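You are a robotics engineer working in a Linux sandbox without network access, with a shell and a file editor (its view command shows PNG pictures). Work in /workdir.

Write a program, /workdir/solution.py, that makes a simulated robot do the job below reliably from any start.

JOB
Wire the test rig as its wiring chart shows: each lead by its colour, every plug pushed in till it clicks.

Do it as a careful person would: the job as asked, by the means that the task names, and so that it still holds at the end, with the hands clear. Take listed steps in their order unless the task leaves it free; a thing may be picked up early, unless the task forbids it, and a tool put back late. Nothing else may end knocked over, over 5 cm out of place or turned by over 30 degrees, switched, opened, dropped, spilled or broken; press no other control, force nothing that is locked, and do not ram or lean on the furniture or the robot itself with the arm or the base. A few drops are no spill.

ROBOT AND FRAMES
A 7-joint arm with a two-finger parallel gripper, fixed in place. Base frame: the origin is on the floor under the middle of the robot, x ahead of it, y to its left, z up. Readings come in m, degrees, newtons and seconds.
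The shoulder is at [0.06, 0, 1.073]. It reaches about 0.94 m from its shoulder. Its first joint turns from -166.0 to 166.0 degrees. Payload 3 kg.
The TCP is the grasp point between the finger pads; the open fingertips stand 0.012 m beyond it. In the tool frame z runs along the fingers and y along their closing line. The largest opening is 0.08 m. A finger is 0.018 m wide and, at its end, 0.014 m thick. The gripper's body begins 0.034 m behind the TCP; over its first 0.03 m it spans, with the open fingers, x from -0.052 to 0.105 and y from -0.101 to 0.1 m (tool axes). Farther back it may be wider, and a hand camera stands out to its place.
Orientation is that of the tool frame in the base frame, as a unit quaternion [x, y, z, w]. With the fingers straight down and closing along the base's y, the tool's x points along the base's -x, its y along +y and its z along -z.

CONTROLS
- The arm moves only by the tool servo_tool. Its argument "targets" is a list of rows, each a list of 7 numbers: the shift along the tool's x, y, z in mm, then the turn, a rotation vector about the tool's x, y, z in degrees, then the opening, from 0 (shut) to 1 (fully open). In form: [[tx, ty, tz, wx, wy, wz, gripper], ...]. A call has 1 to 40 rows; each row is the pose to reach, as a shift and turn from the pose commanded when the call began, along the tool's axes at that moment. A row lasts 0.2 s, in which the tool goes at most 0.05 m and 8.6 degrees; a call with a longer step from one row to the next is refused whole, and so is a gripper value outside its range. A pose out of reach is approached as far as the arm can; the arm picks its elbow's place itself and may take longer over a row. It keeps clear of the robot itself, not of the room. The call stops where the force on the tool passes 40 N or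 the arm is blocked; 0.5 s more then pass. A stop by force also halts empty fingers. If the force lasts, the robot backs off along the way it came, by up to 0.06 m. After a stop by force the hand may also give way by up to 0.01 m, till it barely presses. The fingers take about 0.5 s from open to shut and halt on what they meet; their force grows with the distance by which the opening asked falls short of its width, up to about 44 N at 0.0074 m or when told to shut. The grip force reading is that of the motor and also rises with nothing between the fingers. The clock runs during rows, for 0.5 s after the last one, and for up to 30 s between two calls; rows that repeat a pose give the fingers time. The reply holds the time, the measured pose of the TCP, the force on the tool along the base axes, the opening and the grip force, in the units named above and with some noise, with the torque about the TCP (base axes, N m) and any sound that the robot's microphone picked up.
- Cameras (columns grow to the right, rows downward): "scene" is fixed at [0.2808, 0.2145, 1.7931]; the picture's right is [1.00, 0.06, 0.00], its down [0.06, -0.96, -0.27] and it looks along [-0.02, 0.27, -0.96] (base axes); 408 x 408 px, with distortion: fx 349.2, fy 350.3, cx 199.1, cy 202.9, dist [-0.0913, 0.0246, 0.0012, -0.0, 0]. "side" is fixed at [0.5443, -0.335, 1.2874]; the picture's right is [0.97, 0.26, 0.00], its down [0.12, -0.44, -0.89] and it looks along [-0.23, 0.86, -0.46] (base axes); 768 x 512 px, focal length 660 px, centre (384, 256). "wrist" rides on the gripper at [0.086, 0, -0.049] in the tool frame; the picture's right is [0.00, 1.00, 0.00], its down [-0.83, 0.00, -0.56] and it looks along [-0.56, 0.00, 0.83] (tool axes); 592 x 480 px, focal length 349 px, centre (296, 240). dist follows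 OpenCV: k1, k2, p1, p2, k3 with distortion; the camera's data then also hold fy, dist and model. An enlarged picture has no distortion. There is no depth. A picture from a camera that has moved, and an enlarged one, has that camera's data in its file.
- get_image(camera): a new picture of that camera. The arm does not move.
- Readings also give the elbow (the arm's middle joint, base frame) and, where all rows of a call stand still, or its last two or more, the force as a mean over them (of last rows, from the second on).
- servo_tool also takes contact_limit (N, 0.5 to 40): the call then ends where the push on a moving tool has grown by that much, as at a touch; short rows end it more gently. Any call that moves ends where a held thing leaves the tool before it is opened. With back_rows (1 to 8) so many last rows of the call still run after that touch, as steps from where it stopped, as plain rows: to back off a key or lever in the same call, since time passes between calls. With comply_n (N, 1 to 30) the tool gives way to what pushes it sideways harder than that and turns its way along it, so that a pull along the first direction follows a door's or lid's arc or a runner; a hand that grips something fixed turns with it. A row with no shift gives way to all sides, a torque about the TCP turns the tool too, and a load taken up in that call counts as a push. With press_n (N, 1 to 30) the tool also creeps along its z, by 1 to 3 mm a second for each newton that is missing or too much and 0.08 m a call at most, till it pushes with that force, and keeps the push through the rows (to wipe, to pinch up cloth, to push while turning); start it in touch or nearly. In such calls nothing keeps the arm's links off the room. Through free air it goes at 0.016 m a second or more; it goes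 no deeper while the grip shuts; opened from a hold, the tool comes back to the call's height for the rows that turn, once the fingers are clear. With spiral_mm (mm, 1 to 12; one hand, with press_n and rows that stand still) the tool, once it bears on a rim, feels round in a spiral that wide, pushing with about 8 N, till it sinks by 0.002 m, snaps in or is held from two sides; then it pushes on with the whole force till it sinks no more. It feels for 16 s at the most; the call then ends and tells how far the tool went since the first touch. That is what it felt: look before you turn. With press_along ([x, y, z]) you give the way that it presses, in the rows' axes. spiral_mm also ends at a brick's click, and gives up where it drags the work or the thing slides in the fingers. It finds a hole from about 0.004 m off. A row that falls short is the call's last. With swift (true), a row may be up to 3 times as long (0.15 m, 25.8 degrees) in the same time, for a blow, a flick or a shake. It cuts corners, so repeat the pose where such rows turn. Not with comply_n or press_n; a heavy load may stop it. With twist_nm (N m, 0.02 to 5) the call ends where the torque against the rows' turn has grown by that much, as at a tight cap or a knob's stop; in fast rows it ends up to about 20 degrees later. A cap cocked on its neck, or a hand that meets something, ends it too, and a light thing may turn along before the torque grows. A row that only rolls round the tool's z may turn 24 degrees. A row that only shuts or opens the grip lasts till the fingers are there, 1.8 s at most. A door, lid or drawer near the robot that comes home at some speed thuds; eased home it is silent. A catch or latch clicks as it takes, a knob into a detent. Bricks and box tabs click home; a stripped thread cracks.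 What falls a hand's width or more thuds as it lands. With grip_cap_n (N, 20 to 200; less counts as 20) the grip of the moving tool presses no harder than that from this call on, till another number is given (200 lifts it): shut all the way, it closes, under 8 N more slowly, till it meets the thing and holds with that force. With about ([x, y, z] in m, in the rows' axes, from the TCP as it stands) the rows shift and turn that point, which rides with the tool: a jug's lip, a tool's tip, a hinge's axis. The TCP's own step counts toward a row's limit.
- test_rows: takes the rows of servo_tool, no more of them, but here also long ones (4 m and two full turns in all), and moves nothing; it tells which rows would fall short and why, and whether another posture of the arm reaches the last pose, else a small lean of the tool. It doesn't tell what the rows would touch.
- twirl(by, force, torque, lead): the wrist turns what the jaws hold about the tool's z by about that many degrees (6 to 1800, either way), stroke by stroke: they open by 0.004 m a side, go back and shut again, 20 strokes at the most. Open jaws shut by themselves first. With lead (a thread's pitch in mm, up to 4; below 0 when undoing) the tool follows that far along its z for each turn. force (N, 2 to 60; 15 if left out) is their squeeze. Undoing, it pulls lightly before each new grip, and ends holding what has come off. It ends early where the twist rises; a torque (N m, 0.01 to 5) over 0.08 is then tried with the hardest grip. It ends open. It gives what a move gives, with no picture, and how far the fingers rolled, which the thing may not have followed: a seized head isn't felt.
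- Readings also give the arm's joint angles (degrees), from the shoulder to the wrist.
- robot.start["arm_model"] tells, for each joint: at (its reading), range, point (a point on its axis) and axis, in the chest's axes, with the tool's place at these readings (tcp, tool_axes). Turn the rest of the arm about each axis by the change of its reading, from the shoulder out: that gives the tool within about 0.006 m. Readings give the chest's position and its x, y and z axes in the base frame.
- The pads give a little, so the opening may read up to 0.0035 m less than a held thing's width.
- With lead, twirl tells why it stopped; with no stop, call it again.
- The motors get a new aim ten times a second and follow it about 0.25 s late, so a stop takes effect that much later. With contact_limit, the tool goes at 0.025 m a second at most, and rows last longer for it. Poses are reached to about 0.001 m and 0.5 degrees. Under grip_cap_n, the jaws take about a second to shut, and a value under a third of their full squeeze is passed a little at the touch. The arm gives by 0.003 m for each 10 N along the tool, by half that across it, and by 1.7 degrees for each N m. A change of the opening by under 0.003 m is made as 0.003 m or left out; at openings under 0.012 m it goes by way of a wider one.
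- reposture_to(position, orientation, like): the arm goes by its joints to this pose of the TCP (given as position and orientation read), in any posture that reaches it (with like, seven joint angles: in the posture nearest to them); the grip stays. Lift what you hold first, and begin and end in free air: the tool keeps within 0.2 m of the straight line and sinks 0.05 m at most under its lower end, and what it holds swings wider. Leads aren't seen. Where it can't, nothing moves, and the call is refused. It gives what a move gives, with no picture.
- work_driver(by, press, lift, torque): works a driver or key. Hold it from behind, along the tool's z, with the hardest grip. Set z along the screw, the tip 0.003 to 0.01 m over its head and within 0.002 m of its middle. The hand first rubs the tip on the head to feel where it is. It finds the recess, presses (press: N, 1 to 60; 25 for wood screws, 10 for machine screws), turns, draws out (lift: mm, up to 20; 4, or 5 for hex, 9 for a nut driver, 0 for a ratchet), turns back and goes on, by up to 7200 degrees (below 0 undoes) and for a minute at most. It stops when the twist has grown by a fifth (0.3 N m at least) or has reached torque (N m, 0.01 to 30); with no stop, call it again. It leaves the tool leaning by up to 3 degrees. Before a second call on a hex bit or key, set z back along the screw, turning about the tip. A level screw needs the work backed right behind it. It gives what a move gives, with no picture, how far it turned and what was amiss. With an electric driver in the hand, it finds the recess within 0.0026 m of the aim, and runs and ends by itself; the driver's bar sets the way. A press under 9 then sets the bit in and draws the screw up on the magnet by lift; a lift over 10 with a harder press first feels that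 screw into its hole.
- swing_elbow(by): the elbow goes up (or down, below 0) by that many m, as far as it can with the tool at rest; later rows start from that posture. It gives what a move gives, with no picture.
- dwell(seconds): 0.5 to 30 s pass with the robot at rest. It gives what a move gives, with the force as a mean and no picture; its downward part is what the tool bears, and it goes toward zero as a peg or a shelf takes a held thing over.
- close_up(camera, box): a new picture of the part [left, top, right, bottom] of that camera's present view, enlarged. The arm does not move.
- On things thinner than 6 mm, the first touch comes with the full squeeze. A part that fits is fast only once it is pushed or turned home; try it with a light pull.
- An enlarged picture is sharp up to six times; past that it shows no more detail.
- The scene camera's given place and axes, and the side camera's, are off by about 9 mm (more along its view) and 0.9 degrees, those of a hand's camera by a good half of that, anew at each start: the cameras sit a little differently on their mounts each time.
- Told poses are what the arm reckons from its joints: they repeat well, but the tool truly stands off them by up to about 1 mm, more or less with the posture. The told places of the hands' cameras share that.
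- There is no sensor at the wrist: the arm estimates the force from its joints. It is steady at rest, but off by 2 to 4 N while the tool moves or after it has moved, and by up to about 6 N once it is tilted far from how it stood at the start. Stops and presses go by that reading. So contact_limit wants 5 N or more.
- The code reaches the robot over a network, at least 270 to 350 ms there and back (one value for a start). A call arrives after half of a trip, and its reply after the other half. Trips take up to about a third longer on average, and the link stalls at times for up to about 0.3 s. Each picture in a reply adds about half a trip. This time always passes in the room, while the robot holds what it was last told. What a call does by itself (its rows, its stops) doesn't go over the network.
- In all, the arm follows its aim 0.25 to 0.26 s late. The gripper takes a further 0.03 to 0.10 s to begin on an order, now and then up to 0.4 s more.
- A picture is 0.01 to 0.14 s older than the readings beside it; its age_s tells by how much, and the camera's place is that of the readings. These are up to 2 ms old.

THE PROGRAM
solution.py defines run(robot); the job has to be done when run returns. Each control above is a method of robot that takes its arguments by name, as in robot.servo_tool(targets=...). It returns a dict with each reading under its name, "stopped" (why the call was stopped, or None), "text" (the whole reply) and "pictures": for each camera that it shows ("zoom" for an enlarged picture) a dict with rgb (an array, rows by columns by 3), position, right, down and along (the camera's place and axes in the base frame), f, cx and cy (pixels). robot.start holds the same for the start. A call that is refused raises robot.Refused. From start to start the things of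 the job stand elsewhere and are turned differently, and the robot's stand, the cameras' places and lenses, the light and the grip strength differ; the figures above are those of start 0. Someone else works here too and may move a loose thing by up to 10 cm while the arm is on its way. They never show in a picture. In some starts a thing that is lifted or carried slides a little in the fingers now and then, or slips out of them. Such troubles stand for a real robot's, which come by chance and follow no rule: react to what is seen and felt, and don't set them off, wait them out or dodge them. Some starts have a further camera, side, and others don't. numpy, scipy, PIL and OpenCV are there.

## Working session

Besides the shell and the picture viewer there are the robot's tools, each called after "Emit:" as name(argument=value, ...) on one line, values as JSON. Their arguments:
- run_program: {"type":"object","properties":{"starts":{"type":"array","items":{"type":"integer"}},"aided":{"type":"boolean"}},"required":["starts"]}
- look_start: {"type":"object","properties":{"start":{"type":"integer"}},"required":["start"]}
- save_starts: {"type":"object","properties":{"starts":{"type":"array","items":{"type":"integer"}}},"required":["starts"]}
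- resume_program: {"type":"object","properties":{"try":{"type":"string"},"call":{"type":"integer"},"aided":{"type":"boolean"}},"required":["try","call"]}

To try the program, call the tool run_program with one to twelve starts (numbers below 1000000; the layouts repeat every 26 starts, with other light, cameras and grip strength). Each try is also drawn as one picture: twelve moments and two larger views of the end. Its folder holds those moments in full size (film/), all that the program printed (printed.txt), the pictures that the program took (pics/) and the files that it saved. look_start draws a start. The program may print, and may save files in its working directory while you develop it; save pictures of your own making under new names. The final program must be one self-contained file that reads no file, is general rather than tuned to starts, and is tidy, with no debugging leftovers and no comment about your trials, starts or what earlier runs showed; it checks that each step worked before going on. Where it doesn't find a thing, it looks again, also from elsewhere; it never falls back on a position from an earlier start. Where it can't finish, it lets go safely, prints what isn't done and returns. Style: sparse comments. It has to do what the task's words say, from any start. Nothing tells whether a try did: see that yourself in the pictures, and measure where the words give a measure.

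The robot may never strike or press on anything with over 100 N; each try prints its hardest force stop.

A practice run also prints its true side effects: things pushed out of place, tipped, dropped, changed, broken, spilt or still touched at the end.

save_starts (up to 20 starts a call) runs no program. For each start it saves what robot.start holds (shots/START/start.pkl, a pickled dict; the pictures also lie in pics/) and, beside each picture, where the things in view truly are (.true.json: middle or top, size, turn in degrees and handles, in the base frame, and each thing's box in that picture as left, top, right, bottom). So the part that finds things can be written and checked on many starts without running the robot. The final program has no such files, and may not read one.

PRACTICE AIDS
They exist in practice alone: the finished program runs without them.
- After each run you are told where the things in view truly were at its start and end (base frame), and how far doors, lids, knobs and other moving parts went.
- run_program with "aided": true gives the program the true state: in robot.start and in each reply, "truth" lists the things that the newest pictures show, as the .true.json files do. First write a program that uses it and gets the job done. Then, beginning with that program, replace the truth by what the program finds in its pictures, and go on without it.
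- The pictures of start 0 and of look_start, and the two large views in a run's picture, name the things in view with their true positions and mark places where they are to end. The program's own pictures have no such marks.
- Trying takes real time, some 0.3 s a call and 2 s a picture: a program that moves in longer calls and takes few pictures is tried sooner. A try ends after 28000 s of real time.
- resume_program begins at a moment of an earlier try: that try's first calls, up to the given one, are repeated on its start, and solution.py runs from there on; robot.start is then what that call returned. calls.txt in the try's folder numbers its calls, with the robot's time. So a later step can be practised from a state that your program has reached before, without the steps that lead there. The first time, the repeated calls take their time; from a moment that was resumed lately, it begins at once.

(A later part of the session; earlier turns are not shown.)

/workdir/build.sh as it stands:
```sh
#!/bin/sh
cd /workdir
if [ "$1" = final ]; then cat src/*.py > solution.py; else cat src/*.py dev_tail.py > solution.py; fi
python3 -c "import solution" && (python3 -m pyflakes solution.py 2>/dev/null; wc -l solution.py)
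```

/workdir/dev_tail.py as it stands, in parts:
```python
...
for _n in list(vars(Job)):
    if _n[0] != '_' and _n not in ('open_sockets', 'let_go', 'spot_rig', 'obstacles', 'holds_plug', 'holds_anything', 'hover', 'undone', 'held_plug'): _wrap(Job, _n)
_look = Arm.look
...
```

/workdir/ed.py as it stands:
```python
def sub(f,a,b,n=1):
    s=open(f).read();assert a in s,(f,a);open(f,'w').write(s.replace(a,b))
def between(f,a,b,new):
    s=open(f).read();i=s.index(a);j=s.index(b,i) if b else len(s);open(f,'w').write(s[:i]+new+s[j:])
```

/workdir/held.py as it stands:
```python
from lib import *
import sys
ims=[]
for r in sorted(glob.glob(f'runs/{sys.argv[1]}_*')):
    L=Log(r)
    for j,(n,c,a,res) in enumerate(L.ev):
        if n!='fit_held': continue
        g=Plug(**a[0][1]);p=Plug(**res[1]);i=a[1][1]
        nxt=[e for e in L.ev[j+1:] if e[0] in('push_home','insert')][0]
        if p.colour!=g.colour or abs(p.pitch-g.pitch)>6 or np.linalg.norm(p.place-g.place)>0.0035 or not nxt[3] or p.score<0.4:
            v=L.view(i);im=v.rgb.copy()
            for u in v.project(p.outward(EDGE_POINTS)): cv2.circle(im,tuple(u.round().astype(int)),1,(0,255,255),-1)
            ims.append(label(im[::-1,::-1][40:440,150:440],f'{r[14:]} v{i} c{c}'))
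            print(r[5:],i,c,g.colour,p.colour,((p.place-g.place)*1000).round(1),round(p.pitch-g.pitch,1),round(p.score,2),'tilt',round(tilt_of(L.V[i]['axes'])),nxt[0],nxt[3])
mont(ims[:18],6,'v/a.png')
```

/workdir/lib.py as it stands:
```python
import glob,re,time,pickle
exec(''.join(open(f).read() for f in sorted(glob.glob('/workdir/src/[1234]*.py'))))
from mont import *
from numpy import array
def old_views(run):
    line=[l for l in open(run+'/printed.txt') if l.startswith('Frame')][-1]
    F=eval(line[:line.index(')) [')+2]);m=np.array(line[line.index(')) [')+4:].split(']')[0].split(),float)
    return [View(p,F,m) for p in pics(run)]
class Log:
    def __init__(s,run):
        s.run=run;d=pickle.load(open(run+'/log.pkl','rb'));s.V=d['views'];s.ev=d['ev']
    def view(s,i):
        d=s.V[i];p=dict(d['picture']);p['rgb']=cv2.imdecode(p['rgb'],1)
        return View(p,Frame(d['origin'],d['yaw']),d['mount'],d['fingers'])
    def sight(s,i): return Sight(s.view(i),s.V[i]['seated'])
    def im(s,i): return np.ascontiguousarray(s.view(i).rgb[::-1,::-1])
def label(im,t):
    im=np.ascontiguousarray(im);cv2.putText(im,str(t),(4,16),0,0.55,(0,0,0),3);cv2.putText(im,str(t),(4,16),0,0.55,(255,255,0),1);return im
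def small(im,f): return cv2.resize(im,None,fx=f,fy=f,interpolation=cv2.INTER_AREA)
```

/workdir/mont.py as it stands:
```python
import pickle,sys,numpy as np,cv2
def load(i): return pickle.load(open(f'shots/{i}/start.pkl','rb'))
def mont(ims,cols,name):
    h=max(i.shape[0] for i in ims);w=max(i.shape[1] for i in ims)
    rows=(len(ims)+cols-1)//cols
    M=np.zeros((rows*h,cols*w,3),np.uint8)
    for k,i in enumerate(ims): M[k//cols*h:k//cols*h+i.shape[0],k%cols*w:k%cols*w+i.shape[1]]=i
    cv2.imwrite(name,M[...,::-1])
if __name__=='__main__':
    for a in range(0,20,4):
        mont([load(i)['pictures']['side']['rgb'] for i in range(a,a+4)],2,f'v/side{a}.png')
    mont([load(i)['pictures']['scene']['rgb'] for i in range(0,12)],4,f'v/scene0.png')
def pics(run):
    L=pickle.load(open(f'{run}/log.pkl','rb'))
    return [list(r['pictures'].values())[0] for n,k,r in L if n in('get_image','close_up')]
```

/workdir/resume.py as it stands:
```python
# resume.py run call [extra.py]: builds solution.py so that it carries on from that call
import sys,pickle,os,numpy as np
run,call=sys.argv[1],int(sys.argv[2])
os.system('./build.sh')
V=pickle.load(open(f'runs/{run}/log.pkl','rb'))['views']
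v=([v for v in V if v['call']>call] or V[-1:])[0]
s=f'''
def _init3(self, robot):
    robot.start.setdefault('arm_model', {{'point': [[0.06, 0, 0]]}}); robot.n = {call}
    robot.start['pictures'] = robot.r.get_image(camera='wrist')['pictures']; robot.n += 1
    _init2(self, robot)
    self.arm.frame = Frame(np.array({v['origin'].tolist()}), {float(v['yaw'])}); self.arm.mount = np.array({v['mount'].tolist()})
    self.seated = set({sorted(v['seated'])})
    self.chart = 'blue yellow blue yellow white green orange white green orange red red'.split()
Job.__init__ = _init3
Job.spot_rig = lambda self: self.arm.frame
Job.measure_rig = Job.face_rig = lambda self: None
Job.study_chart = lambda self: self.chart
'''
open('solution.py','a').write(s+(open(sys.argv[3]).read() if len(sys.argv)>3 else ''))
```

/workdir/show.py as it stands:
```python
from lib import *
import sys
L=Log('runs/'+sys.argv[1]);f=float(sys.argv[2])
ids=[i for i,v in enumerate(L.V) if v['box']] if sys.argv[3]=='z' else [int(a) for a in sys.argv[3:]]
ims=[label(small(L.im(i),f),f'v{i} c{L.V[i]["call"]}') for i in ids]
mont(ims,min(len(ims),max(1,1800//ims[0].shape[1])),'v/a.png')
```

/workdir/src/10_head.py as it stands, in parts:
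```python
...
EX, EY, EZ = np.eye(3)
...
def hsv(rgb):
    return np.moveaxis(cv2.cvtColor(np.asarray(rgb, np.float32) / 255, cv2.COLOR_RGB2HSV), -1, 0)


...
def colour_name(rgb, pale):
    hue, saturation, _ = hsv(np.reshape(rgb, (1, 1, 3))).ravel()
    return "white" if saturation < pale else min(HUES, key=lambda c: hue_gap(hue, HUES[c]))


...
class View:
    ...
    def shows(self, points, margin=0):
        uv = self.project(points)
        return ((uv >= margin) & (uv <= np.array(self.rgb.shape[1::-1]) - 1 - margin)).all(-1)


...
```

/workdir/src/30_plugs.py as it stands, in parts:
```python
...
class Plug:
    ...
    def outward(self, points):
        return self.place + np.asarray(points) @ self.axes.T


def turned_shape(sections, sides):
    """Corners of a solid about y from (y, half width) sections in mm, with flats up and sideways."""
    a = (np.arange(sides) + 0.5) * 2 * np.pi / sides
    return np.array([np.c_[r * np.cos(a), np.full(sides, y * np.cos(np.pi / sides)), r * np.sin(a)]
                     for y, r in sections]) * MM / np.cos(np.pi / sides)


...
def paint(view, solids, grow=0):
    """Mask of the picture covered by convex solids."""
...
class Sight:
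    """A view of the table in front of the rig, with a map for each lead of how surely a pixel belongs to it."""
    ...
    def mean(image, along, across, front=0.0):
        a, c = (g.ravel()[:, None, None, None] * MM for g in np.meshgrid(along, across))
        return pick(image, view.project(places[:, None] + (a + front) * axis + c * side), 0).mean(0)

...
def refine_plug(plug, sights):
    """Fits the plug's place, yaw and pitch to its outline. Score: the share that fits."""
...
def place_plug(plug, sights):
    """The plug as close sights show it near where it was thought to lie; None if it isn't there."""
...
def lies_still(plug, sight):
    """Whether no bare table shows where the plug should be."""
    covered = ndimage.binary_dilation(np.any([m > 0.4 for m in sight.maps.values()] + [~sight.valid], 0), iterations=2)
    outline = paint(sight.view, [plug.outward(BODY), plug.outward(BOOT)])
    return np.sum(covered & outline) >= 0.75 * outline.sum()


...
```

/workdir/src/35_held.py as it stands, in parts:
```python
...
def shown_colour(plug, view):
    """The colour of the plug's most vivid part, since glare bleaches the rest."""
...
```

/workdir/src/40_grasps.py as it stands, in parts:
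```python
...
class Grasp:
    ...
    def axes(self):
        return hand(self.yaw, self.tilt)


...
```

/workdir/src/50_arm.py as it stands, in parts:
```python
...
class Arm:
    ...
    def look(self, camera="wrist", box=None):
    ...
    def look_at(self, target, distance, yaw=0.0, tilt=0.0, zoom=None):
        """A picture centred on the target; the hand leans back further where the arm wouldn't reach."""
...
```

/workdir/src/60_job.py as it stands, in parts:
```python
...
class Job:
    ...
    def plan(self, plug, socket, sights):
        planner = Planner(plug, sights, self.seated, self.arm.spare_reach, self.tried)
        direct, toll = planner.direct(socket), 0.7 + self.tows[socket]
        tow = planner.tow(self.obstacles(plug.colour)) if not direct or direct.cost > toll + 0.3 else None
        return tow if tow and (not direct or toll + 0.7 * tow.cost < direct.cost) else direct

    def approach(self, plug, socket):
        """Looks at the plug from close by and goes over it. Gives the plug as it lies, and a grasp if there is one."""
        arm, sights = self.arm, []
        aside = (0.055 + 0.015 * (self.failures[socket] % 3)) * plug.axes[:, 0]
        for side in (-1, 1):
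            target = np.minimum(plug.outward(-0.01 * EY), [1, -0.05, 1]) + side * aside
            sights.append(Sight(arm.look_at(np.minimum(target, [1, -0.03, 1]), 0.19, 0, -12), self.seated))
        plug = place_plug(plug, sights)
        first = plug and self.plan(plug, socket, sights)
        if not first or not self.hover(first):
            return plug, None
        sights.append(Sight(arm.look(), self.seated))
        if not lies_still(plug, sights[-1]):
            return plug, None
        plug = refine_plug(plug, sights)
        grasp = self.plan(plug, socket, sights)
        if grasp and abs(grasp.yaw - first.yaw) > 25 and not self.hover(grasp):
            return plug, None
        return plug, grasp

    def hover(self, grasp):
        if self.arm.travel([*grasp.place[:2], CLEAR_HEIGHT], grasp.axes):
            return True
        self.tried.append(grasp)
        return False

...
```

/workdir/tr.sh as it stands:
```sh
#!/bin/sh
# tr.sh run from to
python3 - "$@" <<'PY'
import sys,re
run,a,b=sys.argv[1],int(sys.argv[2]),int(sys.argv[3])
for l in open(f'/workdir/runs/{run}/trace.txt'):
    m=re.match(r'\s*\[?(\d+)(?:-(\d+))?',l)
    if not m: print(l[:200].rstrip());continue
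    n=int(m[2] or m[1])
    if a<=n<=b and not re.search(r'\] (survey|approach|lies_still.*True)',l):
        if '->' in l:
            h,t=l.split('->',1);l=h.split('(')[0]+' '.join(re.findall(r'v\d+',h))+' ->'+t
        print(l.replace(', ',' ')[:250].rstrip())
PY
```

Emit:
run_program(starts=[214,216,217,218,219,220,222,224,225,226])

```text
start 214: the program ran to its end; ended at 950 s after 432 calls; force stops 0; side effects: none; picture: runs/020_start214/film.png
truly, at the start (base frame, m): blue lead middle [0.754, 0.059, 0.743]; blue plug middle [0.818, -0.019, 0.746], turned -156.0 degrees; blue plug middle [0.771, -0.04, 0.746], turned -156.0 degrees; yellow lead middle [0.649, 0.019, 0.743]; yellow plug middle [0.711, -0.063, 0.746], turned -158.0 degrees; yellow plug middle [0.663, -0.083, 0.746], turned -158.0 degrees; white lead middle [0.558, -0.111, 0.743]; white plug middle [0.649, -0.159, 0.746], turned -133.0 degrees; white plug middle [0.614, -0.197, 0.746], turned -133.0 degrees; green lead middle [0.473, -0.168, 0.743]; green plug middle [0.518, -0.258, 0.746], turned -168.0 degrees; green plug middle [0.467, -0.269, 0.746], turned -168.0 degrees; orange lead middle [0.307, -0.305, 0.744]; orange plug middle [0.408, -0.324, 0.746], turned -111.0 degrees; orange plug middle [0.39, -0.343, 0.747], turned -98.0 degrees; red lead middle [0.264, -0.381, 0.744]
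truly, at the end (base frame, m): blue lead middle [0.726, -0.037, 0.764]; blue plug middle [0.837, -0.054, 0.782], turned -133.0 degrees; blue plug middle [0.747, -0.145, 0.782], turned -135.0 degrees; yellow lead middle [0.685, -0.074, 0.761]; yellow plug middle [0.794, -0.101, 0.782], turned -135.0 degrees; yellow plug middle [0.712, -0.183, 0.782], turned -135.0 degrees; white lead middle [0.553, -0.212, 0.763]; white plug middle [0.675, -0.22, 0.782], turned -135.0 degrees; white plug middle [0.556, -0.339, 0.782], turned -135.0 degrees; green lead middle [0.511, -0.256, 0.761]; green plug middle [0.637, -0.255, 0.782], turned -135.0 degrees; green plug middle [0.51, -0.382, 0.782], turned -136.0 degrees; orange lead middle [0.463, -0.311, 0.769]; orange plug middle [0.6, -0.292, 0.782], turned -135.0 degrees; orange plug middle [0.464, -0.428, 0.782], turned -135.0 degrees; red lead middle [0.364, -0.406, 0.763]
seated 12 tows {} fails cpu 79 real 1104

start 216: the program ran to its end; ended at 769 s after 373 calls; force stops 0; side effects: none; picture: runs/020_start216/film.png
truly, at the start (base frame, m): blue lead middle [0.553, 0.418, 0.743]; blue plug middle [0.651, 0.441, 0.746], turned -92.0 degrees; blue plug middle [0.649, 0.389, 0.746], turned -92.0 degrees; yellow lead middle [0.506, 0.262, 0.743]; yellow plug middle [0.592, 0.318, 0.746], turned -72.0 degrees; yellow plug middle [0.608, 0.269, 0.746], turned -71.0 degrees; white lead middle [0.491, 0.154, 0.744]; white plug middle [0.593, 0.184, 0.746], turned -87.0 degrees; white plug middle [0.589, 0.127, 0.747], turned -92.0 degrees; green lead middle [0.545, 0.086, 0.743]; green plug middle [0.646, 0.077, 0.746], turned -111.0 degrees; green plug middle [0.628, 0.027, 0.746],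 turned -111.0 degrees; orange lead middle [0.545, -0.009, 0.743]; orange plug middle [0.644, -0.027, 0.746], turned -115.0 degrees; orange plug middle [0.622, -0.074, 0.746], turned -115.0 degrees; red lead middle [0.424, -0.171, 0.741]
truly, at the end (base frame, m): blue lead middle [0.588, 0.39, 0.761]; blue plug middle [0.681, 0.454, 0.782], turned -90.0 degrees; blue plug middle [0.681, 0.326, 0.782], turned -90.0 degrees; yellow lead middle [0.588, 0.331, 0.763]; yellow plug middle [0.683, 0.39, 0.782], turned -90.0 degrees; yellow plug middle [0.683, 0.274, 0.782], turned -90.0 degrees; white lead middle [0.591, 0.142, 0.762]; white plug middle [0.683, 0.222, 0.782], turned -90.0 degrees; white plug middle [0.683, 0.054, 0.782], turned -90.0 degrees; green lead middle [0.597, 0.064, 0.762]; green plug middle [0.681, 0.17, 0.782], turned -90.0 degrees; green plug middle [0.681, -0.01, 0.782], turned -90.0 degrees; orange lead middle [0.596, 0.031, 0.763]; orange plug middle [0.681, 0.118, 0.782], turned -90.0 degrees; orange plug middle [0.681, -0.074, 0.782], turned -90.0 degrees; red lead middle [0.586, -0.158, 0.762]
seated 12 tows {} fails cpu 70 real 928

start 217: the program ran to its end; ended at 888 s after 419 calls; force stops 0; side effects: none; picture: runs/020_start217/film.png
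truly, at the start (base frame, m): blue lead middle [0.434, 0.543, 0.743]; blue plug middle [0.534, 0.531, 0.746], turned -112.0 degrees; blue plug middle [0.515, 0.483, 0.746], turned -112.0 degrees; yellow lead middle [0.439, 0.428, 0.743]; yellow plug middle [0.541, 0.407, 0.746], turned -117.0 degrees; yellow plug middle [0.511, 0.349, 0.747], turned -125.0 degrees; white lead middle [0.492, 0.332, 0.743]; white plug middle [0.594, 0.351, 0.746], turned -95.0 degrees; white plug middle [0.59, 0.299, 0.746], turned -94.0 degrees; green lead middle [0.436, 0.187, 0.743]; green plug middle [0.536, 0.181, 0.746], turned -109.0 degrees; green plug middle [0.519, 0.131, 0.746], turned -109.0 degrees; orange lead middle [0.443, 0.029, 0.743]; orange plug middle [0.538, 0.064, 0.746], turned -85.0 degrees; orange plug middle [0.543, 0.012, 0.746], turned -85.0 degrees; red lead middle [0.425, -0.13, 0.743]
truly, at the end (base frame, m): blue lead middle [0.538, 0.49, 0.761]; blue plug middle [0.631, 0.554, 0.782], turned -90.0 degrees; blue plug middle [0.631, 0.426, 0.782], turned -91.0 degrees; yellow lead middle [0.539, 0.43, 0.763]; yellow plug middle [0.633, 0.49, 0.782], turned -90.0 degrees; yellow plug middle [0.633, 0.374, 0.782], turned -90.0 degrees; white lead middle [0.541, 0.239, 0.764]; white plug middle [0.633, 0.322, 0.782], turned -90.0 degrees; white plug middle [0.633, 0.154, 0.782], turned -90.0 degrees; green lead middle [0.544, 0.179, 0.76]; green plug middle [0.631, 0.27, 0.782], turned -90.0 degrees; green plug middle [0.631, 0.09, 0.782], turned -90.0 degrees; orange lead middle [0.545, 0.121, 0.763]; orange plug middle [0.631, 0.218, 0.782], turned -90.0 degrees; orange plug middle [0.631, 0.026, 0.782], turned -90.0 degrees; red lead middle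 [0.536, -0.058, 0.762]
seated 12 tows {} fails y3@354 cpu 77 real 1056

start 218: the program ran to its end; ended at 913 s after 419 calls; force stops 0; side effects: none; picture: runs/020_start218/film.png
truly, at the start (base frame, m): blue lead middle [0.575, 0.483, 0.743]; blue plug middle [0.672, 0.512, 0.746], turned -88.0 degrees; blue plug middle [0.674, 0.46, 0.746], turned -88.0 degrees; yellow lead middle [0.544, 0.399, 0.743]; yellow plug middle [0.652, 0.411, 0.746], turned -93.0 degrees; yellow plug middle [0.634, 0.373, 0.746], turned -90.0 degrees; white lead middle [0.584, 0.304, 0.743]; white plug middle [0.688, 0.309, 0.746], turned -100.0 degrees; white plug middle [0.675, 0.259, 0.746], turned -102.0 degrees; green lead middle [0.535, 0.136, 0.743]; green plug middle [0.628, 0.175, 0.746], turned -82.0 degrees; green plug middle [0.635, 0.123, 0.746], turned -82.0 degrees; orange lead middle [0.566, -0.014, 0.744]; orange plug middle [0.665, 0.034, 0.746], turned -73.0 degrees; orange plug middle [0.657, -0.023, 0.747], turned -76.0 degrees; red lead middle [0.58, -0.094, 0.744]
truly, at the end (base frame, m): blue lead middle [0.638, 0.44, 0.761]; blue plug middle [0.731, 0.504, 0.782], turned -90.0 degrees; blue plug middle [0.731, 0.376, 0.782], turned -90.0 degrees; yellow lead middle [0.637, 0.376, 0.762]; yellow plug middle [0.733, 0.44, 0.782], turned -90.0 degrees; yellow plug middle [0.733, 0.324, 0.782], turned -90.0 degrees; white lead middle [0.646, 0.209, 0.768]; white plug middle [0.733, 0.272, 0.782], turned -90.0 degrees; white plug middle [0.733, 0.104, 0.782], turned -90.0 degrees; green lead middle [0.643, 0.13, 0.761]; green plug middle [0.731, 0.22, 0.782], turned -90.0 degrees; green plug middle [0.731, 0.04, 0.782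], turned -90.0 degrees; orange lead middle [0.646, 0.075, 0.765]; orange plug middle [0.731, 0.168, 0.782], turned -90.0 degrees; orange plug middle [0.731, -0.024, 0.782], turned -90.0 degrees; red lead middle [0.641, -0.095, 0.764]
seated 12 tows {} fails r10@176 cpu 77 real 1106

start 219: the program ran to its end; ended at 792 s after 388 calls; force stops 0; side effects: none; picture: runs/020_start219/film.png
truly, at the start (base frame, m): blue lead middle [0.73, 0.066, 0.743]; blue plug middle [0.82, 0.022, 0.746], turned -131.0 degrees; blue plug middle [0.786, -0.018, 0.746], turned -131.0 degrees; yellow lead middle [0.599, -0.021, 0.743]; yellow plug middle [0.688, -0.073, 0.746], turned -135.0 degrees; yellow plug middle [0.652, -0.11, 0.746], turned -135.0 degrees; white lead middle [0.509, -0.143, 0.743]; white plug middle [0.6, -0.191, 0.746], turned -133.0 degrees; white plug middle [0.565, -0.229, 0.746], turned -133.0 degrees; green lead middle [0.449, -0.228, 0.743]; green plug middle [0.536, -0.278, 0.746], turned -135.0 degrees; green plug middle [0.499, -0.315, 0.746], turned -134.0 degrees; orange lead middle [0.379, -0.241, 0.744]; orange plug middle [0.437, -0.324, 0.747], turned -156.0 degrees; orange plug middle [0.392, -0.34, 0.746], turned -159.0 degrees; red lead middle [0.273, -0.379, 0.743]
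truly, at the end (base frame, m): blue lead middle [0.727, -0.033, 0.764]; blue plug middle [0.838, -0.054, 0.782], turned -136.0 degrees; blue plug middle [0.747, -0.144, 0.782], turned -136.0 degrees; yellow lead middle [0.685, -0.074, 0.761]; yellow plug middle [0.794, -0.101, 0.782], turned -135.0 degrees; yellow plug middle [0.712, -0.183, 0.782], turned -135.0 degrees; white lead middle [0.551, -0.214, 0.761]; white plug middle [0.675, -0.22, 0.782], turned -135.0 degrees; white plug middle [0.557, -0.339, 0.782], turned -135.0 degrees; green lead middle [0.526, -0.246, 0.766]; green plug middle [0.637, -0.255, 0.782], turned -135.0 degrees; green plug middle [0.51, -0.381, 0.782], turned -138.0 degrees; orange lead middle [0.471, -0.298, 0.766]; orange plug middle [0.6, -0.292, 0.782], turned -135.0 degrees; orange plug middle [0.465, -0.427, 0.782], turned -136.0 degrees; red lead middle [0.338, -0.42, 0.762]
seated 12 tows {} fails cpu 72 real 936

start 220: the program ran to its end; ended at 811 s after 379 calls; force stops 0; side effects: none; picture: runs/020_start220/film.png
truly, at the start (base frame, m): blue lead middle [0.455, 0.585, 0.743]; blue plug middle [0.556, 0.588, 0.746], turned -103.0 degrees; blue plug middle [0.544, 0.538, 0.746], turned -103.0 degrees; yellow lead middle [0.489, 0.401, 0.743]; yellow plug middle [0.58, 0.45, 0.746], turned -76.0 degrees; yellow plug middle [0.592, 0.399, 0.746], turned -76.0 degrees; white lead middle [0.459, 0.349, 0.745]; white plug middle [0.56, 0.314, 0.747], turned -118.0 degrees; white plug middle [0.528, 0.281, 0.746], turned -119.0 degrees; green lead middle [0.492, 0.219, 0.743]; green plug middle [0.591, 0.199, 0.746], turned -116.0 degrees; green plug middle [0.568, 0.153, 0.746], turned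 -116.0 degrees; orange lead middle [0.495, 0.021, 0.743]; orange plug middle [0.595, 0.036, 0.746], turned -97.0 degrees; orange plug middle [0.589, -0.016, 0.746], turned -97.0 degrees; red lead middle [0.496, -0.133, 0.743]
truly, at the end (base frame, m): blue lead middle [0.537, 0.491, 0.763]; blue plug middle [0.631, 0.554, 0.782], turned -91.0 degrees; blue plug middle [0.631, 0.426, 0.782], turned -90.0 degrees; yellow lead middle [0.537, 0.433, 0.761]; yellow plug middle [0.633, 0.49, 0.782], turned -90.0 degrees; yellow plug middle [0.633, 0.374, 0.782], turned -90.0 degrees; white lead middle [0.54, 0.24, 0.764]; white plug middle [0.633, 0.322, 0.782], turned -90.0 degrees; white plug middle [0.633, 0.154, 0.782], turned -90.0 degrees; green lead middle [0.543, 0.18, 0.761]; green plug middle [0.631, 0.27, 0.782], turned -90.0 degrees; green plug middle [0.631, 0.09, 0.782], turned -91.0 degrees; orange lead middle [0.544, 0.122, 0.764]; orange plug middle [0.631, 0.218, 0.782], turned -90.0 degrees; orange plug middle [0.631, 0.026, 0.782], turned -90.0 degrees; red lead middle [0.536, -0.058, 0.762]
seated 12 tows {} fails cpu 68 real 932

start 222: the program ran to its end; ended at 857 s after 406 calls; force stops 0; side effects: none; picture: runs/020_start222/film.png
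truly, at the start (base frame, m): blue lead middle [0.119, 0.632, 0.743]; blue plug middle [0.14, 0.731, 0.746], turned -27.0 degrees; blue plug middle [0.186, 0.707, 0.746], turned -27.0 degrees; yellow lead middle [0.154, 0.45, 0.742]; yellow plug middle [0.225, 0.525, 0.747], turned -59.0 degrees; yellow plug middle [0.253, 0.48, 0.746], turned -58.0 degrees; white lead middle [0.222, 0.533, 0.743]; white plug middle [0.309, 0.588, 0.746], turned -73.0 degrees; white plug middle [0.324, 0.538, 0.746], turned -73.0 degrees; green lead middle [0.362, 0.305, 0.743]; green plug middle [0.39, 0.418, 0.746], turned -20.0 degrees; green plug middle [0.426, 0.362, 0.746], turned -26.0 degrees; orange lead middle [0.474, 0.285, 0.743]; orange plug middle [0.52, 0.371, 0.746], turned -44.0 degrees; orange plug middle [0.563, 0.339, 0.746], turned -44.0 degrees; red lead middle [0.513, 0.156, 0.743]
truly, at the end (base frame, m): blue lead middle [0.175, 0.656, 0.761]; blue plug middle [0.196, 0.767, 0.782], turned -45.0 degrees; blue plug middle [0.286, 0.677, 0.782], turned -45.0 degrees; yellow lead middle [0.228, 0.681, 0.818]; yellow plug middle [0.243, 0.723, 0.782], turned 136.0 degrees; yellow plug middle [0.324, 0.641, 0.782], turned -45.0 degrees; white lead middle [0.354, 0.481, 0.763]; white plug middle [0.361, 0.604, 0.782], turned -45.0 degrees; white plug middle [0.48, 0.486, 0.782], turned -45.0 degrees; green lead middle [0.399, 0.441, 0.76]; green plug middle [0.397, 0.566, 0.782], turned -45.0 degrees; green plug middle [0.524, 0.439, 0.782], turned -45.0 degrees; orange lead middle [0.441, 0.4, 0.763]; orange plug middle [0.433, 0.529, 0.782], turned -45.0 degrees; orange plug middle [0.569, 0.394, 0.782], turned -45.0 degrees; red lead middle [0.561,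 0.268, 0.762]
seated 12 tows {} fails cpu 75 real 1037

start 224: the program ran to its end; ended at 784 s after 364 calls; force stops 0; side effects: none; picture: runs/020_start224/film.png
truly, at the start (base frame, m): blue lead middle [-0.004, 0.691, 0.743]; blue plug middle [0.059, 0.77, 0.746], turned -54.0 degrees; blue plug middle [0.09, 0.728, 0.746], turned -54.0 degrees; yellow lead middle [0.078, 0.599, 0.743]; yellow plug middle [0.156, 0.667, 0.746], turned -64.0 degrees; yellow plug middle [0.179, 0.62, 0.746], turned -64.0 degrees; white lead middle [0.211, 0.503, 0.746]; white plug middle [0.255, 0.567, 0.747], turned 157.0 degrees; white plug middle [0.298, 0.568, 0.746], turned 121.0 degrees; green lead middle [0.281, 0.434, 0.743]; green plug middle [0.374, 0.469, 0.746], turned -86.0 degrees; green plug middle [0.381, 0.417, 0.746], turned -83.0 degrees; orange lead middle [0.451, 0.31, 0.743]; orange plug middle [0.456, 0.41, 0.746], turned -17.0 degrees; orange plug middle [0.505, 0.395, 0.746], turned -17.0 degrees; red lead middle [0.425, 0.269, 0.744]
truly, at the end (base frame, m): blue lead middle [0.14, 0.691, 0.763]; blue plug middle [0.16, 0.802, 0.782], turned -45.0 degrees; blue plug middle [0.251, 0.712, 0.782], turned -46.0 degrees; yellow lead middle [0.18, 0.65, 0.761]; yellow plug middle [0.207, 0.759, 0.782], turned -45.0 degrees; yellow plug middle [0.289, 0.677, 0.782], turned -45.0 degrees; white lead middle [0.319, 0.516, 0.768]; white plug middle [0.445, 0.521, 0.782], turned 135.0 degrees; white plug middle [0.326, 0.64, 0.782], turned 135.0 degrees; green lead middle [0.363, 0.476, 0.76]; green plug middle [0.361, 0.601, 0.782], turned -45.0 degrees; green plug middle [0.488, 0.474, 0.782], turned -46.0 degrees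; orange lead middle [0.404, 0.44, 0.766]; orange plug middle [0.398, 0.565, 0.782], turned -45.0 degrees; orange plug middle [0.534, 0.429, 0.782], turned -46.0 degrees; red lead middle [0.526, 0.303, 0.762]
seated 12 tows {} fails cpu 69 real 909

start 225: the program ran to its end; ended at 733 s after 349 calls; force stops 0; side effects: none; picture: runs/020_start225/film.png
truly, at the start (base frame, m): blue lead middle [-0.004, 0.718, 0.743]; blue plug middle [0.074, 0.782, 0.746], turned -66.0 degrees; blue plug middle [0.095, 0.734, 0.746], turned -66.0 degrees; yellow lead middle [0.12, 0.599, 0.743]; yellow plug middle [0.168, 0.69, 0.746], turned -43.0 degrees; yellow plug middle [0.207, 0.655, 0.746], turned -43.0 degrees; white lead middle [0.245, 0.509, 0.743]; white plug middle [0.249, 0.612, 0.746], turned -17.0 degrees; white plug middle [0.299, 0.596, 0.746], turned -17.0 degrees; green lead middle [0.337, 0.432, 0.743]; green plug middle [0.392, 0.517, 0.746], turned -48.0 degrees; green plug middle [0.427, 0.478, 0.746], turned -48.0 degrees; orange lead middle [0.424, 0.344, 0.743]; orange plug middle [0.469, 0.435, 0.746], turned -41.0 degrees; orange plug middle [0.508, 0.4, 0.746], turned -41.0 degrees; red lead middle [0.405, 0.208, 0.742]
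truly, at the end (base frame, m): blue lead middle [0.14, 0.691, 0.763]; blue plug middle [0.16, 0.802, 0.782], turned -46.0 degrees; blue plug middle [0.251, 0.712, 0.782], turned -45.0 degrees; yellow lead middle [0.18, 0.65, 0.761]; yellow plug middle [0.207, 0.759, 0.782], turned -45.0 degrees; yellow plug middle [0.289, 0.677, 0.782], turned -45.0 degrees; white lead middle [0.32, 0.516, 0.762]; white plug middle [0.326, 0.64, 0.782], turned -45.0 degrees; white plug middle [0.445, 0.521, 0.782], turned -45.0 degrees; green lead middle [0.377, 0.467, 0.762]; green plug middle [0.361, 0.601, 0.782], turned -45.0 degrees; green plug middle [0.489, 0.474, 0.782], turned -45.0 degrees; orange lead middle [0.399, 0.443, 0.763]; orange plug middle [0.398, 0.565, 0.782], turned -45.0 degrees; orange plug middle [0.534, 0.429, 0.782], turned -46.0 degrees; red lead middle [0.526, 0.303, 0.762]
seated 12 tows {} fails cpu 68 real 869

start 226: the program ran to its end; ended at 822 s after 391 calls; force stops 0; side effects: none; picture: runs/020_start226/film.png
truly, at the start (base frame, m): blue lead middle [0.03, 0.677, 0.743]; blue plug middle [0.084, 0.762, 0.746], turned -48.0 degrees; blue plug middle [0.119, 0.723, 0.746], turned -48.0 degrees; yellow lead middle [0.119, 0.546, 0.743]; yellow plug middle [0.163, 0.639, 0.746], turned -40.0 degrees; yellow plug middle [0.203, 0.606, 0.746], turned -40.0 degrees; white lead middle [0.277, 0.477, 0.744]; white plug middle [0.284, 0.578, 0.746], turned -17.0 degrees; white plug middle [0.331, 0.566, 0.747], turned -20.0 degrees; green lead middle [0.341, 0.43, 0.744]; green plug middle [0.373, 0.522, 0.746], turned -36.0 degrees; green plug middle [0.416, 0.499, 0.746], turned -32.0 degrees; orange lead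 middle [0.409, 0.299, 0.743]; orange plug middle [0.459, 0.386, 0.746], turned -45.0 degrees; orange plug middle [0.496, 0.35, 0.746], turned -45.0 degrees; red lead middle [0.442, 0.169, 0.742]
truly, at the end (base frame, m): blue lead middle [0.139, 0.691, 0.763]; blue plug middle [0.16, 0.802, 0.782], turned -45.0 degrees; blue plug middle [0.251, 0.712, 0.782], turned -46.0 degrees; yellow lead middle [0.18, 0.65, 0.761]; yellow plug middle [0.207, 0.759, 0.782], turned -45.0 degrees; yellow plug middle [0.289, 0.677, 0.782], turned -45.0 degrees; white lead middle [0.327, 0.518, 0.772]; white plug middle [0.445, 0.521, 0.782], turned -45.0 degrees; white plug middle [0.326, 0.64, 0.782], turned -45.0 degrees; green lead middle [0.358, 0.485, 0.76]; green plug middle [0.361, 0.601, 0.782], turned -45.0 degrees; green plug middle [0.488, 0.474, 0.782], turned -46.0 degrees; orange lead middle [0.407, 0.433, 0.765]; orange plug middle [0.398, 0.565, 0.782], turned -45.0 degrees; orange plug middle [0.534, 0.429, 0.782], turned -45.0 degrees; red lead middle [0.526, 0.303, 0.763]
seated 12 tows {} fails cpu 74 real 976
```

```bash
cd /workdir && ./tr.sh 020_start217 354 372 | cut -c1-150 | grep -E "plan v.* v.* v|False|stopped|None"; ./tr.sh 020_start218 176 196 | cut -c1-150 | grep -E "plan v.* v.* v|False|stopped|None"; echo; ./tr.sh 020_start222 0 500 | grep -E "yellow|let_go.*stopped" | grep -v next_plug | cut -c1-150; ./tr.sh 020_start214 0 500 | grep ring_shift | cut -d'>' -f2 | cut -c1-22 | tr '\n' ' '; python3 held.py 020 | tail -12 | cut -c1-200; python3 - <<'E'
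from lib import *
A=Log('runs/020_start222')
z=[i for i,v in enumerate(A.V) if v['box']][-4:]
y=[e[2][1][0][1] for e in A.ev if e[0]=='place_plug' and e[3] and e[3][1]['colour']=='yellow']
ims=[label(small(A.im(i),0.75),f'222 v{i}') for i in y+[z[0],len(A.V)-1]]
mont(ims,4,'v/a.png')
E
```

```text
[360-360] plan v82 v83 v84 -> <G [282.1 -121.9 14.6] yaw -34 tilt 12 open 22  cost 0.38>
   364 t769 take [281.4 -123.4 20.0] F [0.6 0.9 0.3] w 22.9  stopped in row 7: the force on the tool changed by
[360-364] take  -> False
[354-364] connect  -> False
[365-367] inspect  -> None
[180-180] plan v44 v45 -> None
[176-180] connect  -> False
[180-182] inspect  -> None
[192-192] plan v49 v50 v51 -> <G [511.7 -125.3 26.4] yaw 28 tilt 4 open 16 TOW ([529.0 -249.4 13.6] 37.86) cost 1.72>

[2-4] study_chart  -> (blue yellow blue yellow white green orange white green orange red red)
[317-317] place_plug v73 v74 -> <yellow [329.0 -144.4 8.0] yaw -22.0 pitch -0.1 s 0.83>
[334-334] place_plug v77 v78 -> <yellow [362.8 -188.7 7.9] yaw -13.5 pitch 0.9 s 0.97>
[345-345] fit_held v80 -> <yellow [180.3 -59.9 41.1] yaw -0.5 pitch 1.4 s 0.64>
[357-357] place_plug v82 v83 -> <yellow [308.0 -128.3 8.1] yaw -5.4 pitch -1.2 s 0.74>
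[374-374] place_plug v86 v87 -> <yellow [324.3 -219.9 6.7] yaw -97.9 pitch -1.1 s 0.99>
[385-385] fit_held v89 -> <yellow [64.6 -58.5 39.5] yaw -0.0 pitch 0.7 s 0.66>
[394-394] seat_of v90 -> <yellow [0.0 -14.2 42.4] yaw 0.0 pitch 0.0 s 0.40>
[394-394] seat_of v90 -> <yellow [64.0 -14.5 42.4] yaw 0.0 pitch 0.0 s 0.53>
[396-396] seat_of v91 -> <yellow [64.0 -14.2 42.4] yaw 0.0 pitch 0.0 s 0.48>
[396-396] seat_of v91 -> <yellow [127.8 -14.0 42.4] yaw 0.0 pitch 0.0 s 0.45>
[398-398] seat_of v92 -> <yellow [64.0 -14.5 42.4] yaw 0.0 pitch 0.0 s 0.53>
[400-400] seat_of v93 -> <yellow [179.5 -14.0 42.4] yaw 0.0 pitch 0.0 s 0.55>
 ([0.5 0.0 0.3] 0.8206  ([0.4 0.0 0.3] 0.7030  ([-0.8 0.0 0.0] 0.705  ([-0.6 0.0 0.5] 0.791  ([-0.9 0.0 0.1] 0.778  ([-0.1 0.0 0.2] 0.794  ([0.6 0.0 0.4] 0.7450  ([0.7 0.0 0.7] 0.8106  ([-0.1 0.0 0.0] 0.811  ([0.1 0.0 0.4] 0.8106  ([-0.4 0.0 0.4] 0.628  ([0.3 0.0 0.4] 0.8321 020_start218 62 246 white white [ 0.   1.6 -3.1] 3.9 0.56 tilt 10 push_home True
020_start219 57 234 green green [-0.4  2.6 -2.5] 0.3 0.5 tilt 12 push_home True
020_start222 41 165 red red [ 0.2  1.4 -3.3] 2.5 0.63 tilt 12 push_home True
020_start222 57 239 white white [ 0.3  5.9 -1.4] -0.2 0.52 tilt 12 push_home True
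```

View /workdir/v/a.png

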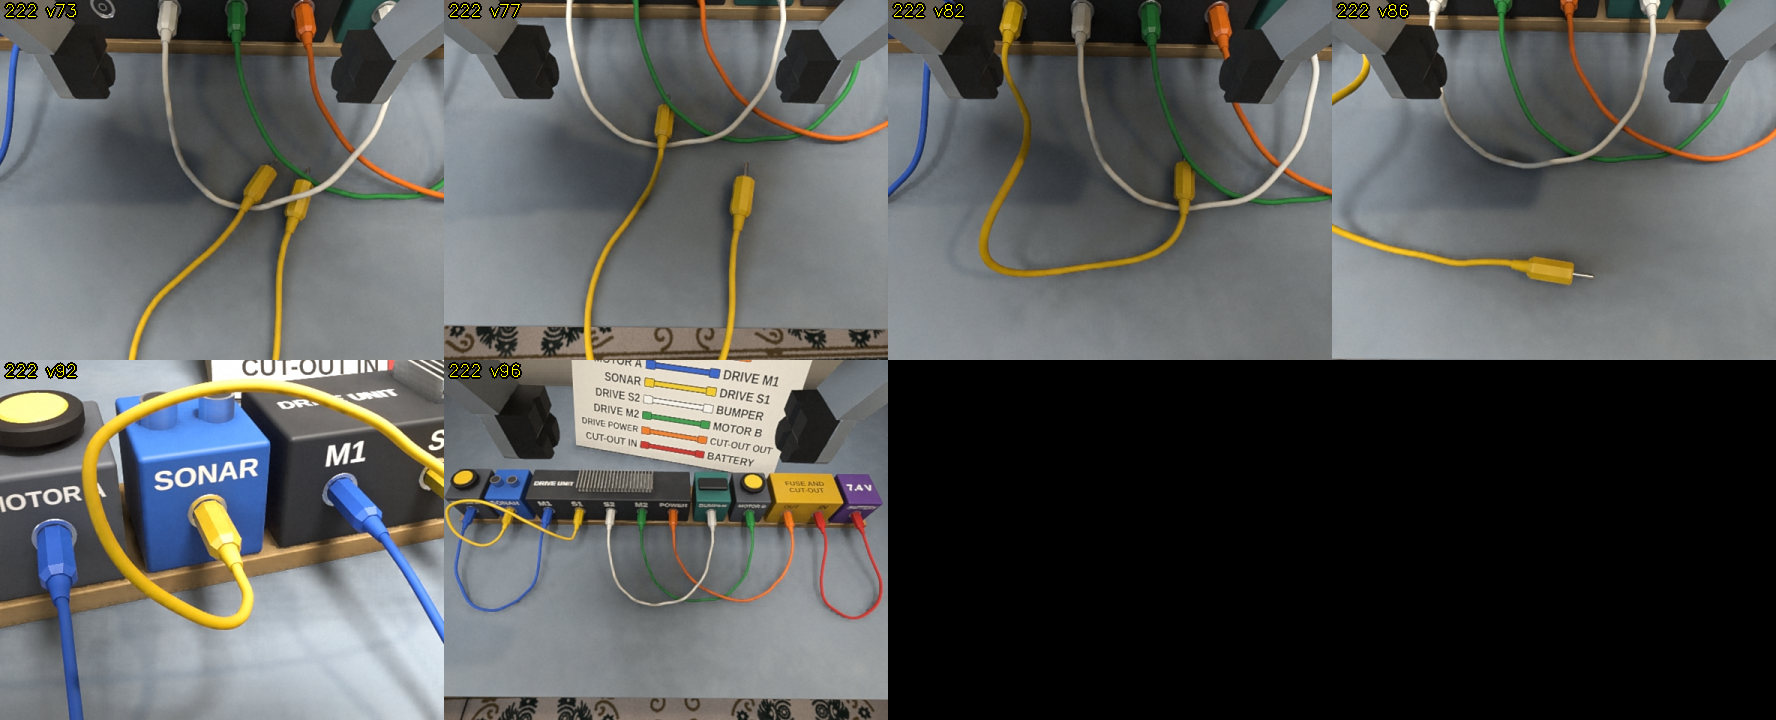

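```bash
cd /workdir && python3 - <<'E'
from ed import *
between('src/35_held.py','def shown_colour','def fit_held','''def shown_colour(plug, view):
    """The plug's colour; where glare bleaches it, that of its most vivid part."""
    core = turned_shape([(3, 4.5), (-11, 4.5), (-24, 1.5)], 8).reshape(-1, 3)
    pixels = view.rgb[paint(view, [plug.outward(core)])].astype(float)
    if not len(pixels):
        return None
    vivid = np.ptp(pixels, axis=1) / (pixels.max(1) + 20)
    glare = np.mean(pixels.max(1) > 235) > 0.25
    return colour_name(np.median(pixels[vivid >= np.percentile(vivid, 80 if glare else 0)], 0), 0.42)


''')
E
./build.sh; cat > t11.py <<'E'
from lib import *
import sys
chart='blue yellow blue yellow white green orange white green orange red red'.split()
D={};bad=[]
import lib
def cn(rgb,pale,f=colour_name):
    global last
    last=hsv(np.reshape(rgb,(1,1,3))).ravel();return f(rgb,pale)
lib.colour_name=cn
for r in sorted(sum([glob.glob(f'runs/{a}_*') for a in sys.argv[1:]],[])):
    L=Log(r)
    for e in L.ev:
        if e[0] not in('fit_held','seat_of'): continue
        k=e[2][2] if e[0]=='fit_held' else e[2][0]
        p=Plug(**e[3][1]);i=e[2][1][1]
        if p.score<0.3: continue
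        c=shown_colour(p,L.view(i))
        if c!=chart[k]: bad.append((r[5:],i,k,e[0],c))
        else: D.setdefault(chart[k],[]).append(((last[0]+60)%360-60,last[1]))
np.set_printoptions(suppress=True)
for k in sorted(D):
    a=np.array(D[k]);print(k,len(a),a.min(0).round(2),a.max(0).round(2))
print(bad)
E
python3 t11.py 011 013 015 017 019 020; ./tr.sh 020_start218 165 240 | cut -c1-150 | grep -E "next_plug|place_plug|plan v.* v.* v|False|stopped|None"; python3 show.py 020_start218 0.75 44 45 49 51
```

```text
1440 solution.py
blue 189 [214.47   0.52] [226.55   0.77]
green 212 [116.4    0.49] [134.44   0.64]
orange 228 [20.18  0.53] [32.23  0.96]
red 222 [1.48 0.71] [7.04 0.88]
white 222 [18.95  0.01] [192.     0.27]
yellow 201 [40.19  0.61] [56.07  0.97]
[('020_start222', 90, 0, 'seat_of', 'yellow')]
[172-176] next_plug  -> (<red [523.4 -25.9 6.5] yaw -18.0 pitch 0.0 s 1.00> 10)
[180-180] place_plug v44 v45 -> <red [524.5 -26.4 9.1] yaw -10.8 pitch -12.6 s 0.85>
[180-180] plan v44 v45 -> None
[176-180] connect  -> False
[180-182] inspect  -> None
[182-186] next_plug  -> (<red [521.8 -27.5 6.5] yaw -18.0 pitch 0.0 s 1.00> 10)
[190-190] place_plug v49 v50 -> <red [524.6 -26.7 9.4] yaw -10.8 pitch -11.7 s 0.81>
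[192-192] plan v49 v50 v51 -> <G [511.7 -125.3 26.4] yaw 28 tilt 4 open 16 TOW ([529.0 -249.4 13.6] 37.86) cost 1.72>
   200 t438 connect [528.1 -235.4 21.3] F [-0.2 1.4 0.0] w 2.6  stopped in row 5: the force on the tool changed by
[202-204] next_plug  -> (<red [541.6 -195.8 6.5] yaw 78.0 pitch 0.0 s 1.00> 10)
[208-208] place_plug v53 v54 -> <red [540.0 -194.9 7.3] yaw 79.4 pitch -1.3 s 1.00>
[210-210] plan v53 v54 v55 -> <G [543.5 -195.5 14.6] yaw 79 tilt 12 open 26  cost 0.07>
[227-231] next_plug  -> (<white [245.4 -70.8 6.5] yaw -12.0 pitch 0.0 s 1.00> 7)
[235-235] place_plug v59 v60 -> <white [244.3 -72.4 8.6] yaw -12.1 pitch -2.1 s 0.77>
[237-237] plan v59 v60 v61 -> <G [243.9 -74.8 14.0] yaw -12 tilt 6 open 26  cost 0.16>
```

View /workdir/v/a.png

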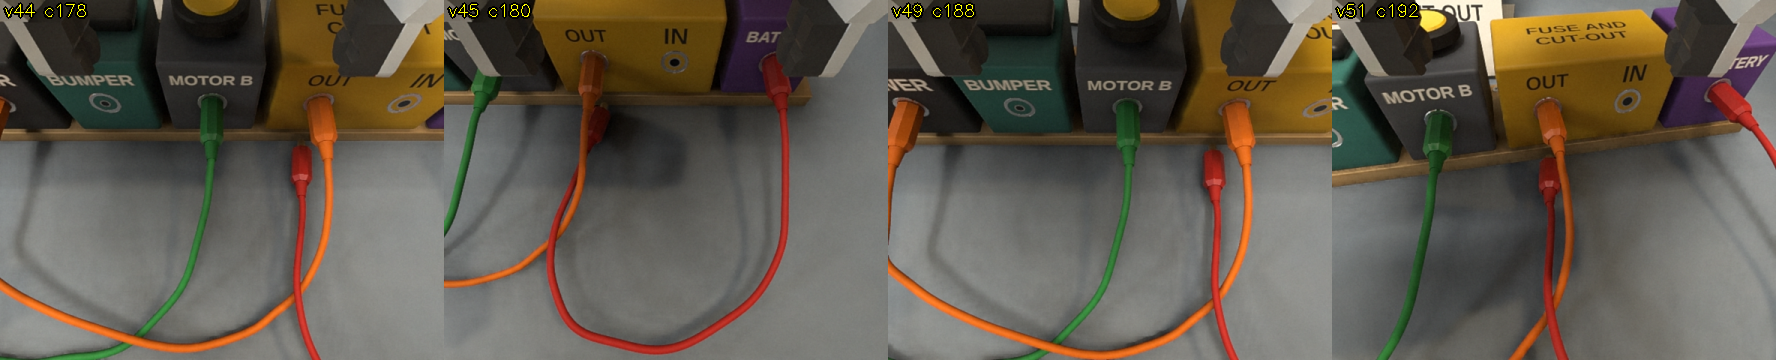

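```bash
cd /workdir && sed -n '/^def place_plug/,/^def clutter_round/p' src/30_plugs.py; sed -n '/^def refine_plug/,/^$/p' src/30_plugs.py | head -12
```

```text
def place_plug(plug, sights):
    """The plug as close sights show it near where it was thought to lie; None if it isn't there."""
    def gap(seen):
        return np.linalg.norm(seen.place - plug.place)

    found = [(min(find_plugs(s, [plug.colour]), key=gap, default=None), s.view.eye) for s in sights]
    found = [(seen, unit(seen.place - eye)) for seen, eye in found if seen and gap(seen) < 0.03]
    if not found:
        return None
    best = max((seen for seen, _ in found), key=lambda p: p.score)
    lines = [(np.eye(3) - 0.999 * np.outer(ray, ray), seen.place) for seen, ray in found]
    crossing = np.linalg.solve(sum(a for a, _ in lines), sum(a @ p for a, p in lines))
    if max(np.linalg.norm(a @ (crossing - p)) for a, p in lines) < 0.005:
        best = replace(best, place=crossing)
    return refine_plug(best, sights)


def lies_still(plug, sight):
    """Whether no bare table shows where the plug should be."""
    covered = ndimage.binary_dilation(np.any([m > 0.4 for m in sight.maps.values()] + [~sight.valid], 0), iterations=2)
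    outline = paint(sight.view, [plug.outward(BODY), plug.outward(BOOT)])
    return np.sum(covered & outline) >= 0.75 * outline.sum()


def clutter_round(plug, sights):
def refine_plug(plug, sights):
    """Fits the plug's place, yaw and pitch to its outline. Score: the share that fits."""
    def posed(q):
        return Plug(plug.colour, q[:3] * MM, q[3], q[4])
```

```bash
cd /workdir && python3 - <<'E'
from ed import *
between('src/60_job.py','    def approach','    def hover','''    def size_up(self, plug, socket):
        """Looks at the plug from close by, and from further aside till a grasp shows. Gives plug, grasp and sights."""
        aside, sights = (0.055 + 0.015 * (self.failures[socket] % 3)) * plug.axes[:, 0], []
        for side in (-1, 1, -1.8, 1.8):
            target = np.minimum(plug.outward(-0.01 * EY), [1, -0.05, 1]) + side * aside
            sights.append(Sight(self.arm.look_at(np.minimum(target, [1, -0.03, 1]), 0.19, 0, -12), self.seated))
            placed = len(sights) > 1 and place_plug(plug, sights)
            grasp = placed and self.plan(placed, socket, sights)
            if grasp:
                return placed, grasp, sights
        return plug, None, sights

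    def approach(self, plug, socket):
        """Goes over the plug and looks once more. Gives the plug as it lies, and a grasp if there is one."""
        plug, first, sights = self.size_up(plug, socket)
        if not first or not self.hover(first):
            return plug, None
        sights.append(Sight(self.arm.look(), self.seated))
        if not lies_still(plug, sights[-1]):
            return plug, None
        plug = refine_plug(plug, sights)
        grasp = self.plan(plug, socket, sights)
        if grasp and abs(grasp.yaw - first.yaw) > 25 and not self.hover(grasp):
            return plug, None
        return plug, grasp

''')
sub('dev_tail.py',"'open_sockets', 'let_go',","'open_sockets', 'size_up', 'let_go',")
E
python3 resume.py 020_start218 172; awk 'length>120' src/*.py
```

```text
1446 solution.py
```

Emit:
resume_program(try="020_start218", call=172)

```text
start 218: the program ran to its end; ended at 893 s after 238 calls; force stops 0; side effects: none; picture: runs/021_start218/film.png
truly, at the start (base frame, m): blue lead middle [0.575, 0.483, 0.743]; blue plug middle [0.672, 0.512, 0.746], turned -88.0 degrees; blue plug middle [0.674, 0.46, 0.746], turned -88.0 degrees; yellow lead middle [0.544, 0.399, 0.743]; yellow plug middle [0.652, 0.411, 0.746], turned -93.0 degrees; yellow plug middle [0.634, 0.373, 0.746], turned -90.0 degrees; white lead middle [0.584, 0.304, 0.743]; white plug middle [0.688, 0.309, 0.746], turned -100.0 degrees; white plug middle [0.675, 0.259, 0.746], turned -102.0 degrees; green lead middle [0.535, 0.136, 0.743]; green plug middle [0.628, 0.175, 0.746], turned -82.0 degrees; green plug middle [0.635, 0.123, 0.746], turned -82.0 degrees; orange lead middle [0.566, -0.014, 0.744]; orange plug middle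 [0.665, 0.034, 0.746], turned -73.0 degrees; orange plug middle [0.657, -0.023, 0.747], turned -76.0 degrees; red lead middle [0.58, -0.094, 0.744]
truly, at the end (base frame, m): blue lead middle [0.638, 0.441, 0.761]; blue plug middle [0.731, 0.504, 0.782], turned -90.0 degrees; blue plug middle [0.731, 0.376, 0.782], turned -91.0 degrees; yellow lead middle [0.636, 0.376, 0.762]; yellow plug middle [0.733, 0.44, 0.782], turned -90.0 degrees; yellow plug middle [0.733, 0.324, 0.782], turned -90.0 degrees; white lead middle [0.641, 0.189, 0.764]; white plug middle [0.733, 0.272, 0.782], turned -90.0 degrees; white plug middle [0.733, 0.104, 0.782], turned -90.0 degrees; green lead middle [0.643, 0.13, 0.76]; green plug middle [0.731, 0.22, 0.782], turned -90.0 degrees; green plug middle [0.731, 0.04, 0.782], turned -90.0 degrees; orange lead middle [0.646, 0.074, 0.764]; orange plug middle [0.731, 0.168, 0.782], turned -90.0 degrees; orange plug middle [0.731, -0.024, 0.782], turned -90.0 degrees; red lead middle [0.636, -0.107, 0.762]
seated 12 tows {} fails cpu 45 real 620
```

```bash
cd /workdir && ./tr.sh 021_start218 165 240 | cut -c1-150 | grep -E "next_plug|place_plug|plan v|False|stopped|None"; ./build.sh
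```

```text
[173-177] next_plug  -> (<red [522.6 -26.9 6.5] yaw -18.0 pitch 0.0 s 1.00> 10)
[181-181] place_plug v2 v3 -> <red [524.6 -26.6 9.0] yaw -10.7 pitch -12.0 s 0.89>
[181-181] plan v2 v3 -> None
[183-183] place_plug v2 v3 v4 -> <red [524.5 -26.6 9.1] yaw -10.7 pitch -12.2 s 0.92>
[183-183] plan v2 v3 v4 -> <G [513.4 -130.8 26.8] yaw 13 tilt 4 open 16 TOW ([562.9 -239.5 13.6] 24.13) cost 1.71>
[185-185] plan v2 v3 v4 v5 -> <G [511.7 -125.6 26.8] yaw 7 tilt 4 open 16 TOW ([605.1 -159.5 13.6] 17.52) cost 1.99>
[194-196] next_plug  -> (<red [548.1 -78.3 6.5] yaw 42.0 pitch 0.0 s 1.00> 10)
[200-200] place_plug v7 v8 -> <red [547.6 -78.7 8.0] yaw 44.7 pitch 0.1 s 0.97>
[200-200] plan v7 v8 -> <G [550.6 -82.5 15.4] yaw 35 tilt 21 open 26  cost 0.94>
[202-202] plan v7 v8 v9 -> <G [550.7 -82.4 15.4] yaw 35 tilt 21 open 26  cost 0.92>
[219-223] next_plug  -> (<white [196.1 -58.2 6.5] yaw -12.0 pitch 0.0 s 1.00> 4)
[227-227] place_plug v13 v14 -> <white [194.7 -59.8 8.4] yaw -10.0 pitch 0.2 s 0.81>
[227-227] plan v13 v14 -> <G [194.1 -63.1 14.6] yaw -10 tilt 12 open 26  cost 0.01>
[229-229] plan v13 v14 v15 -> <G [194.2 -63.2 14.6] yaw -10 tilt 12 open 26  cost 0.02>
1446 solution.py
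```

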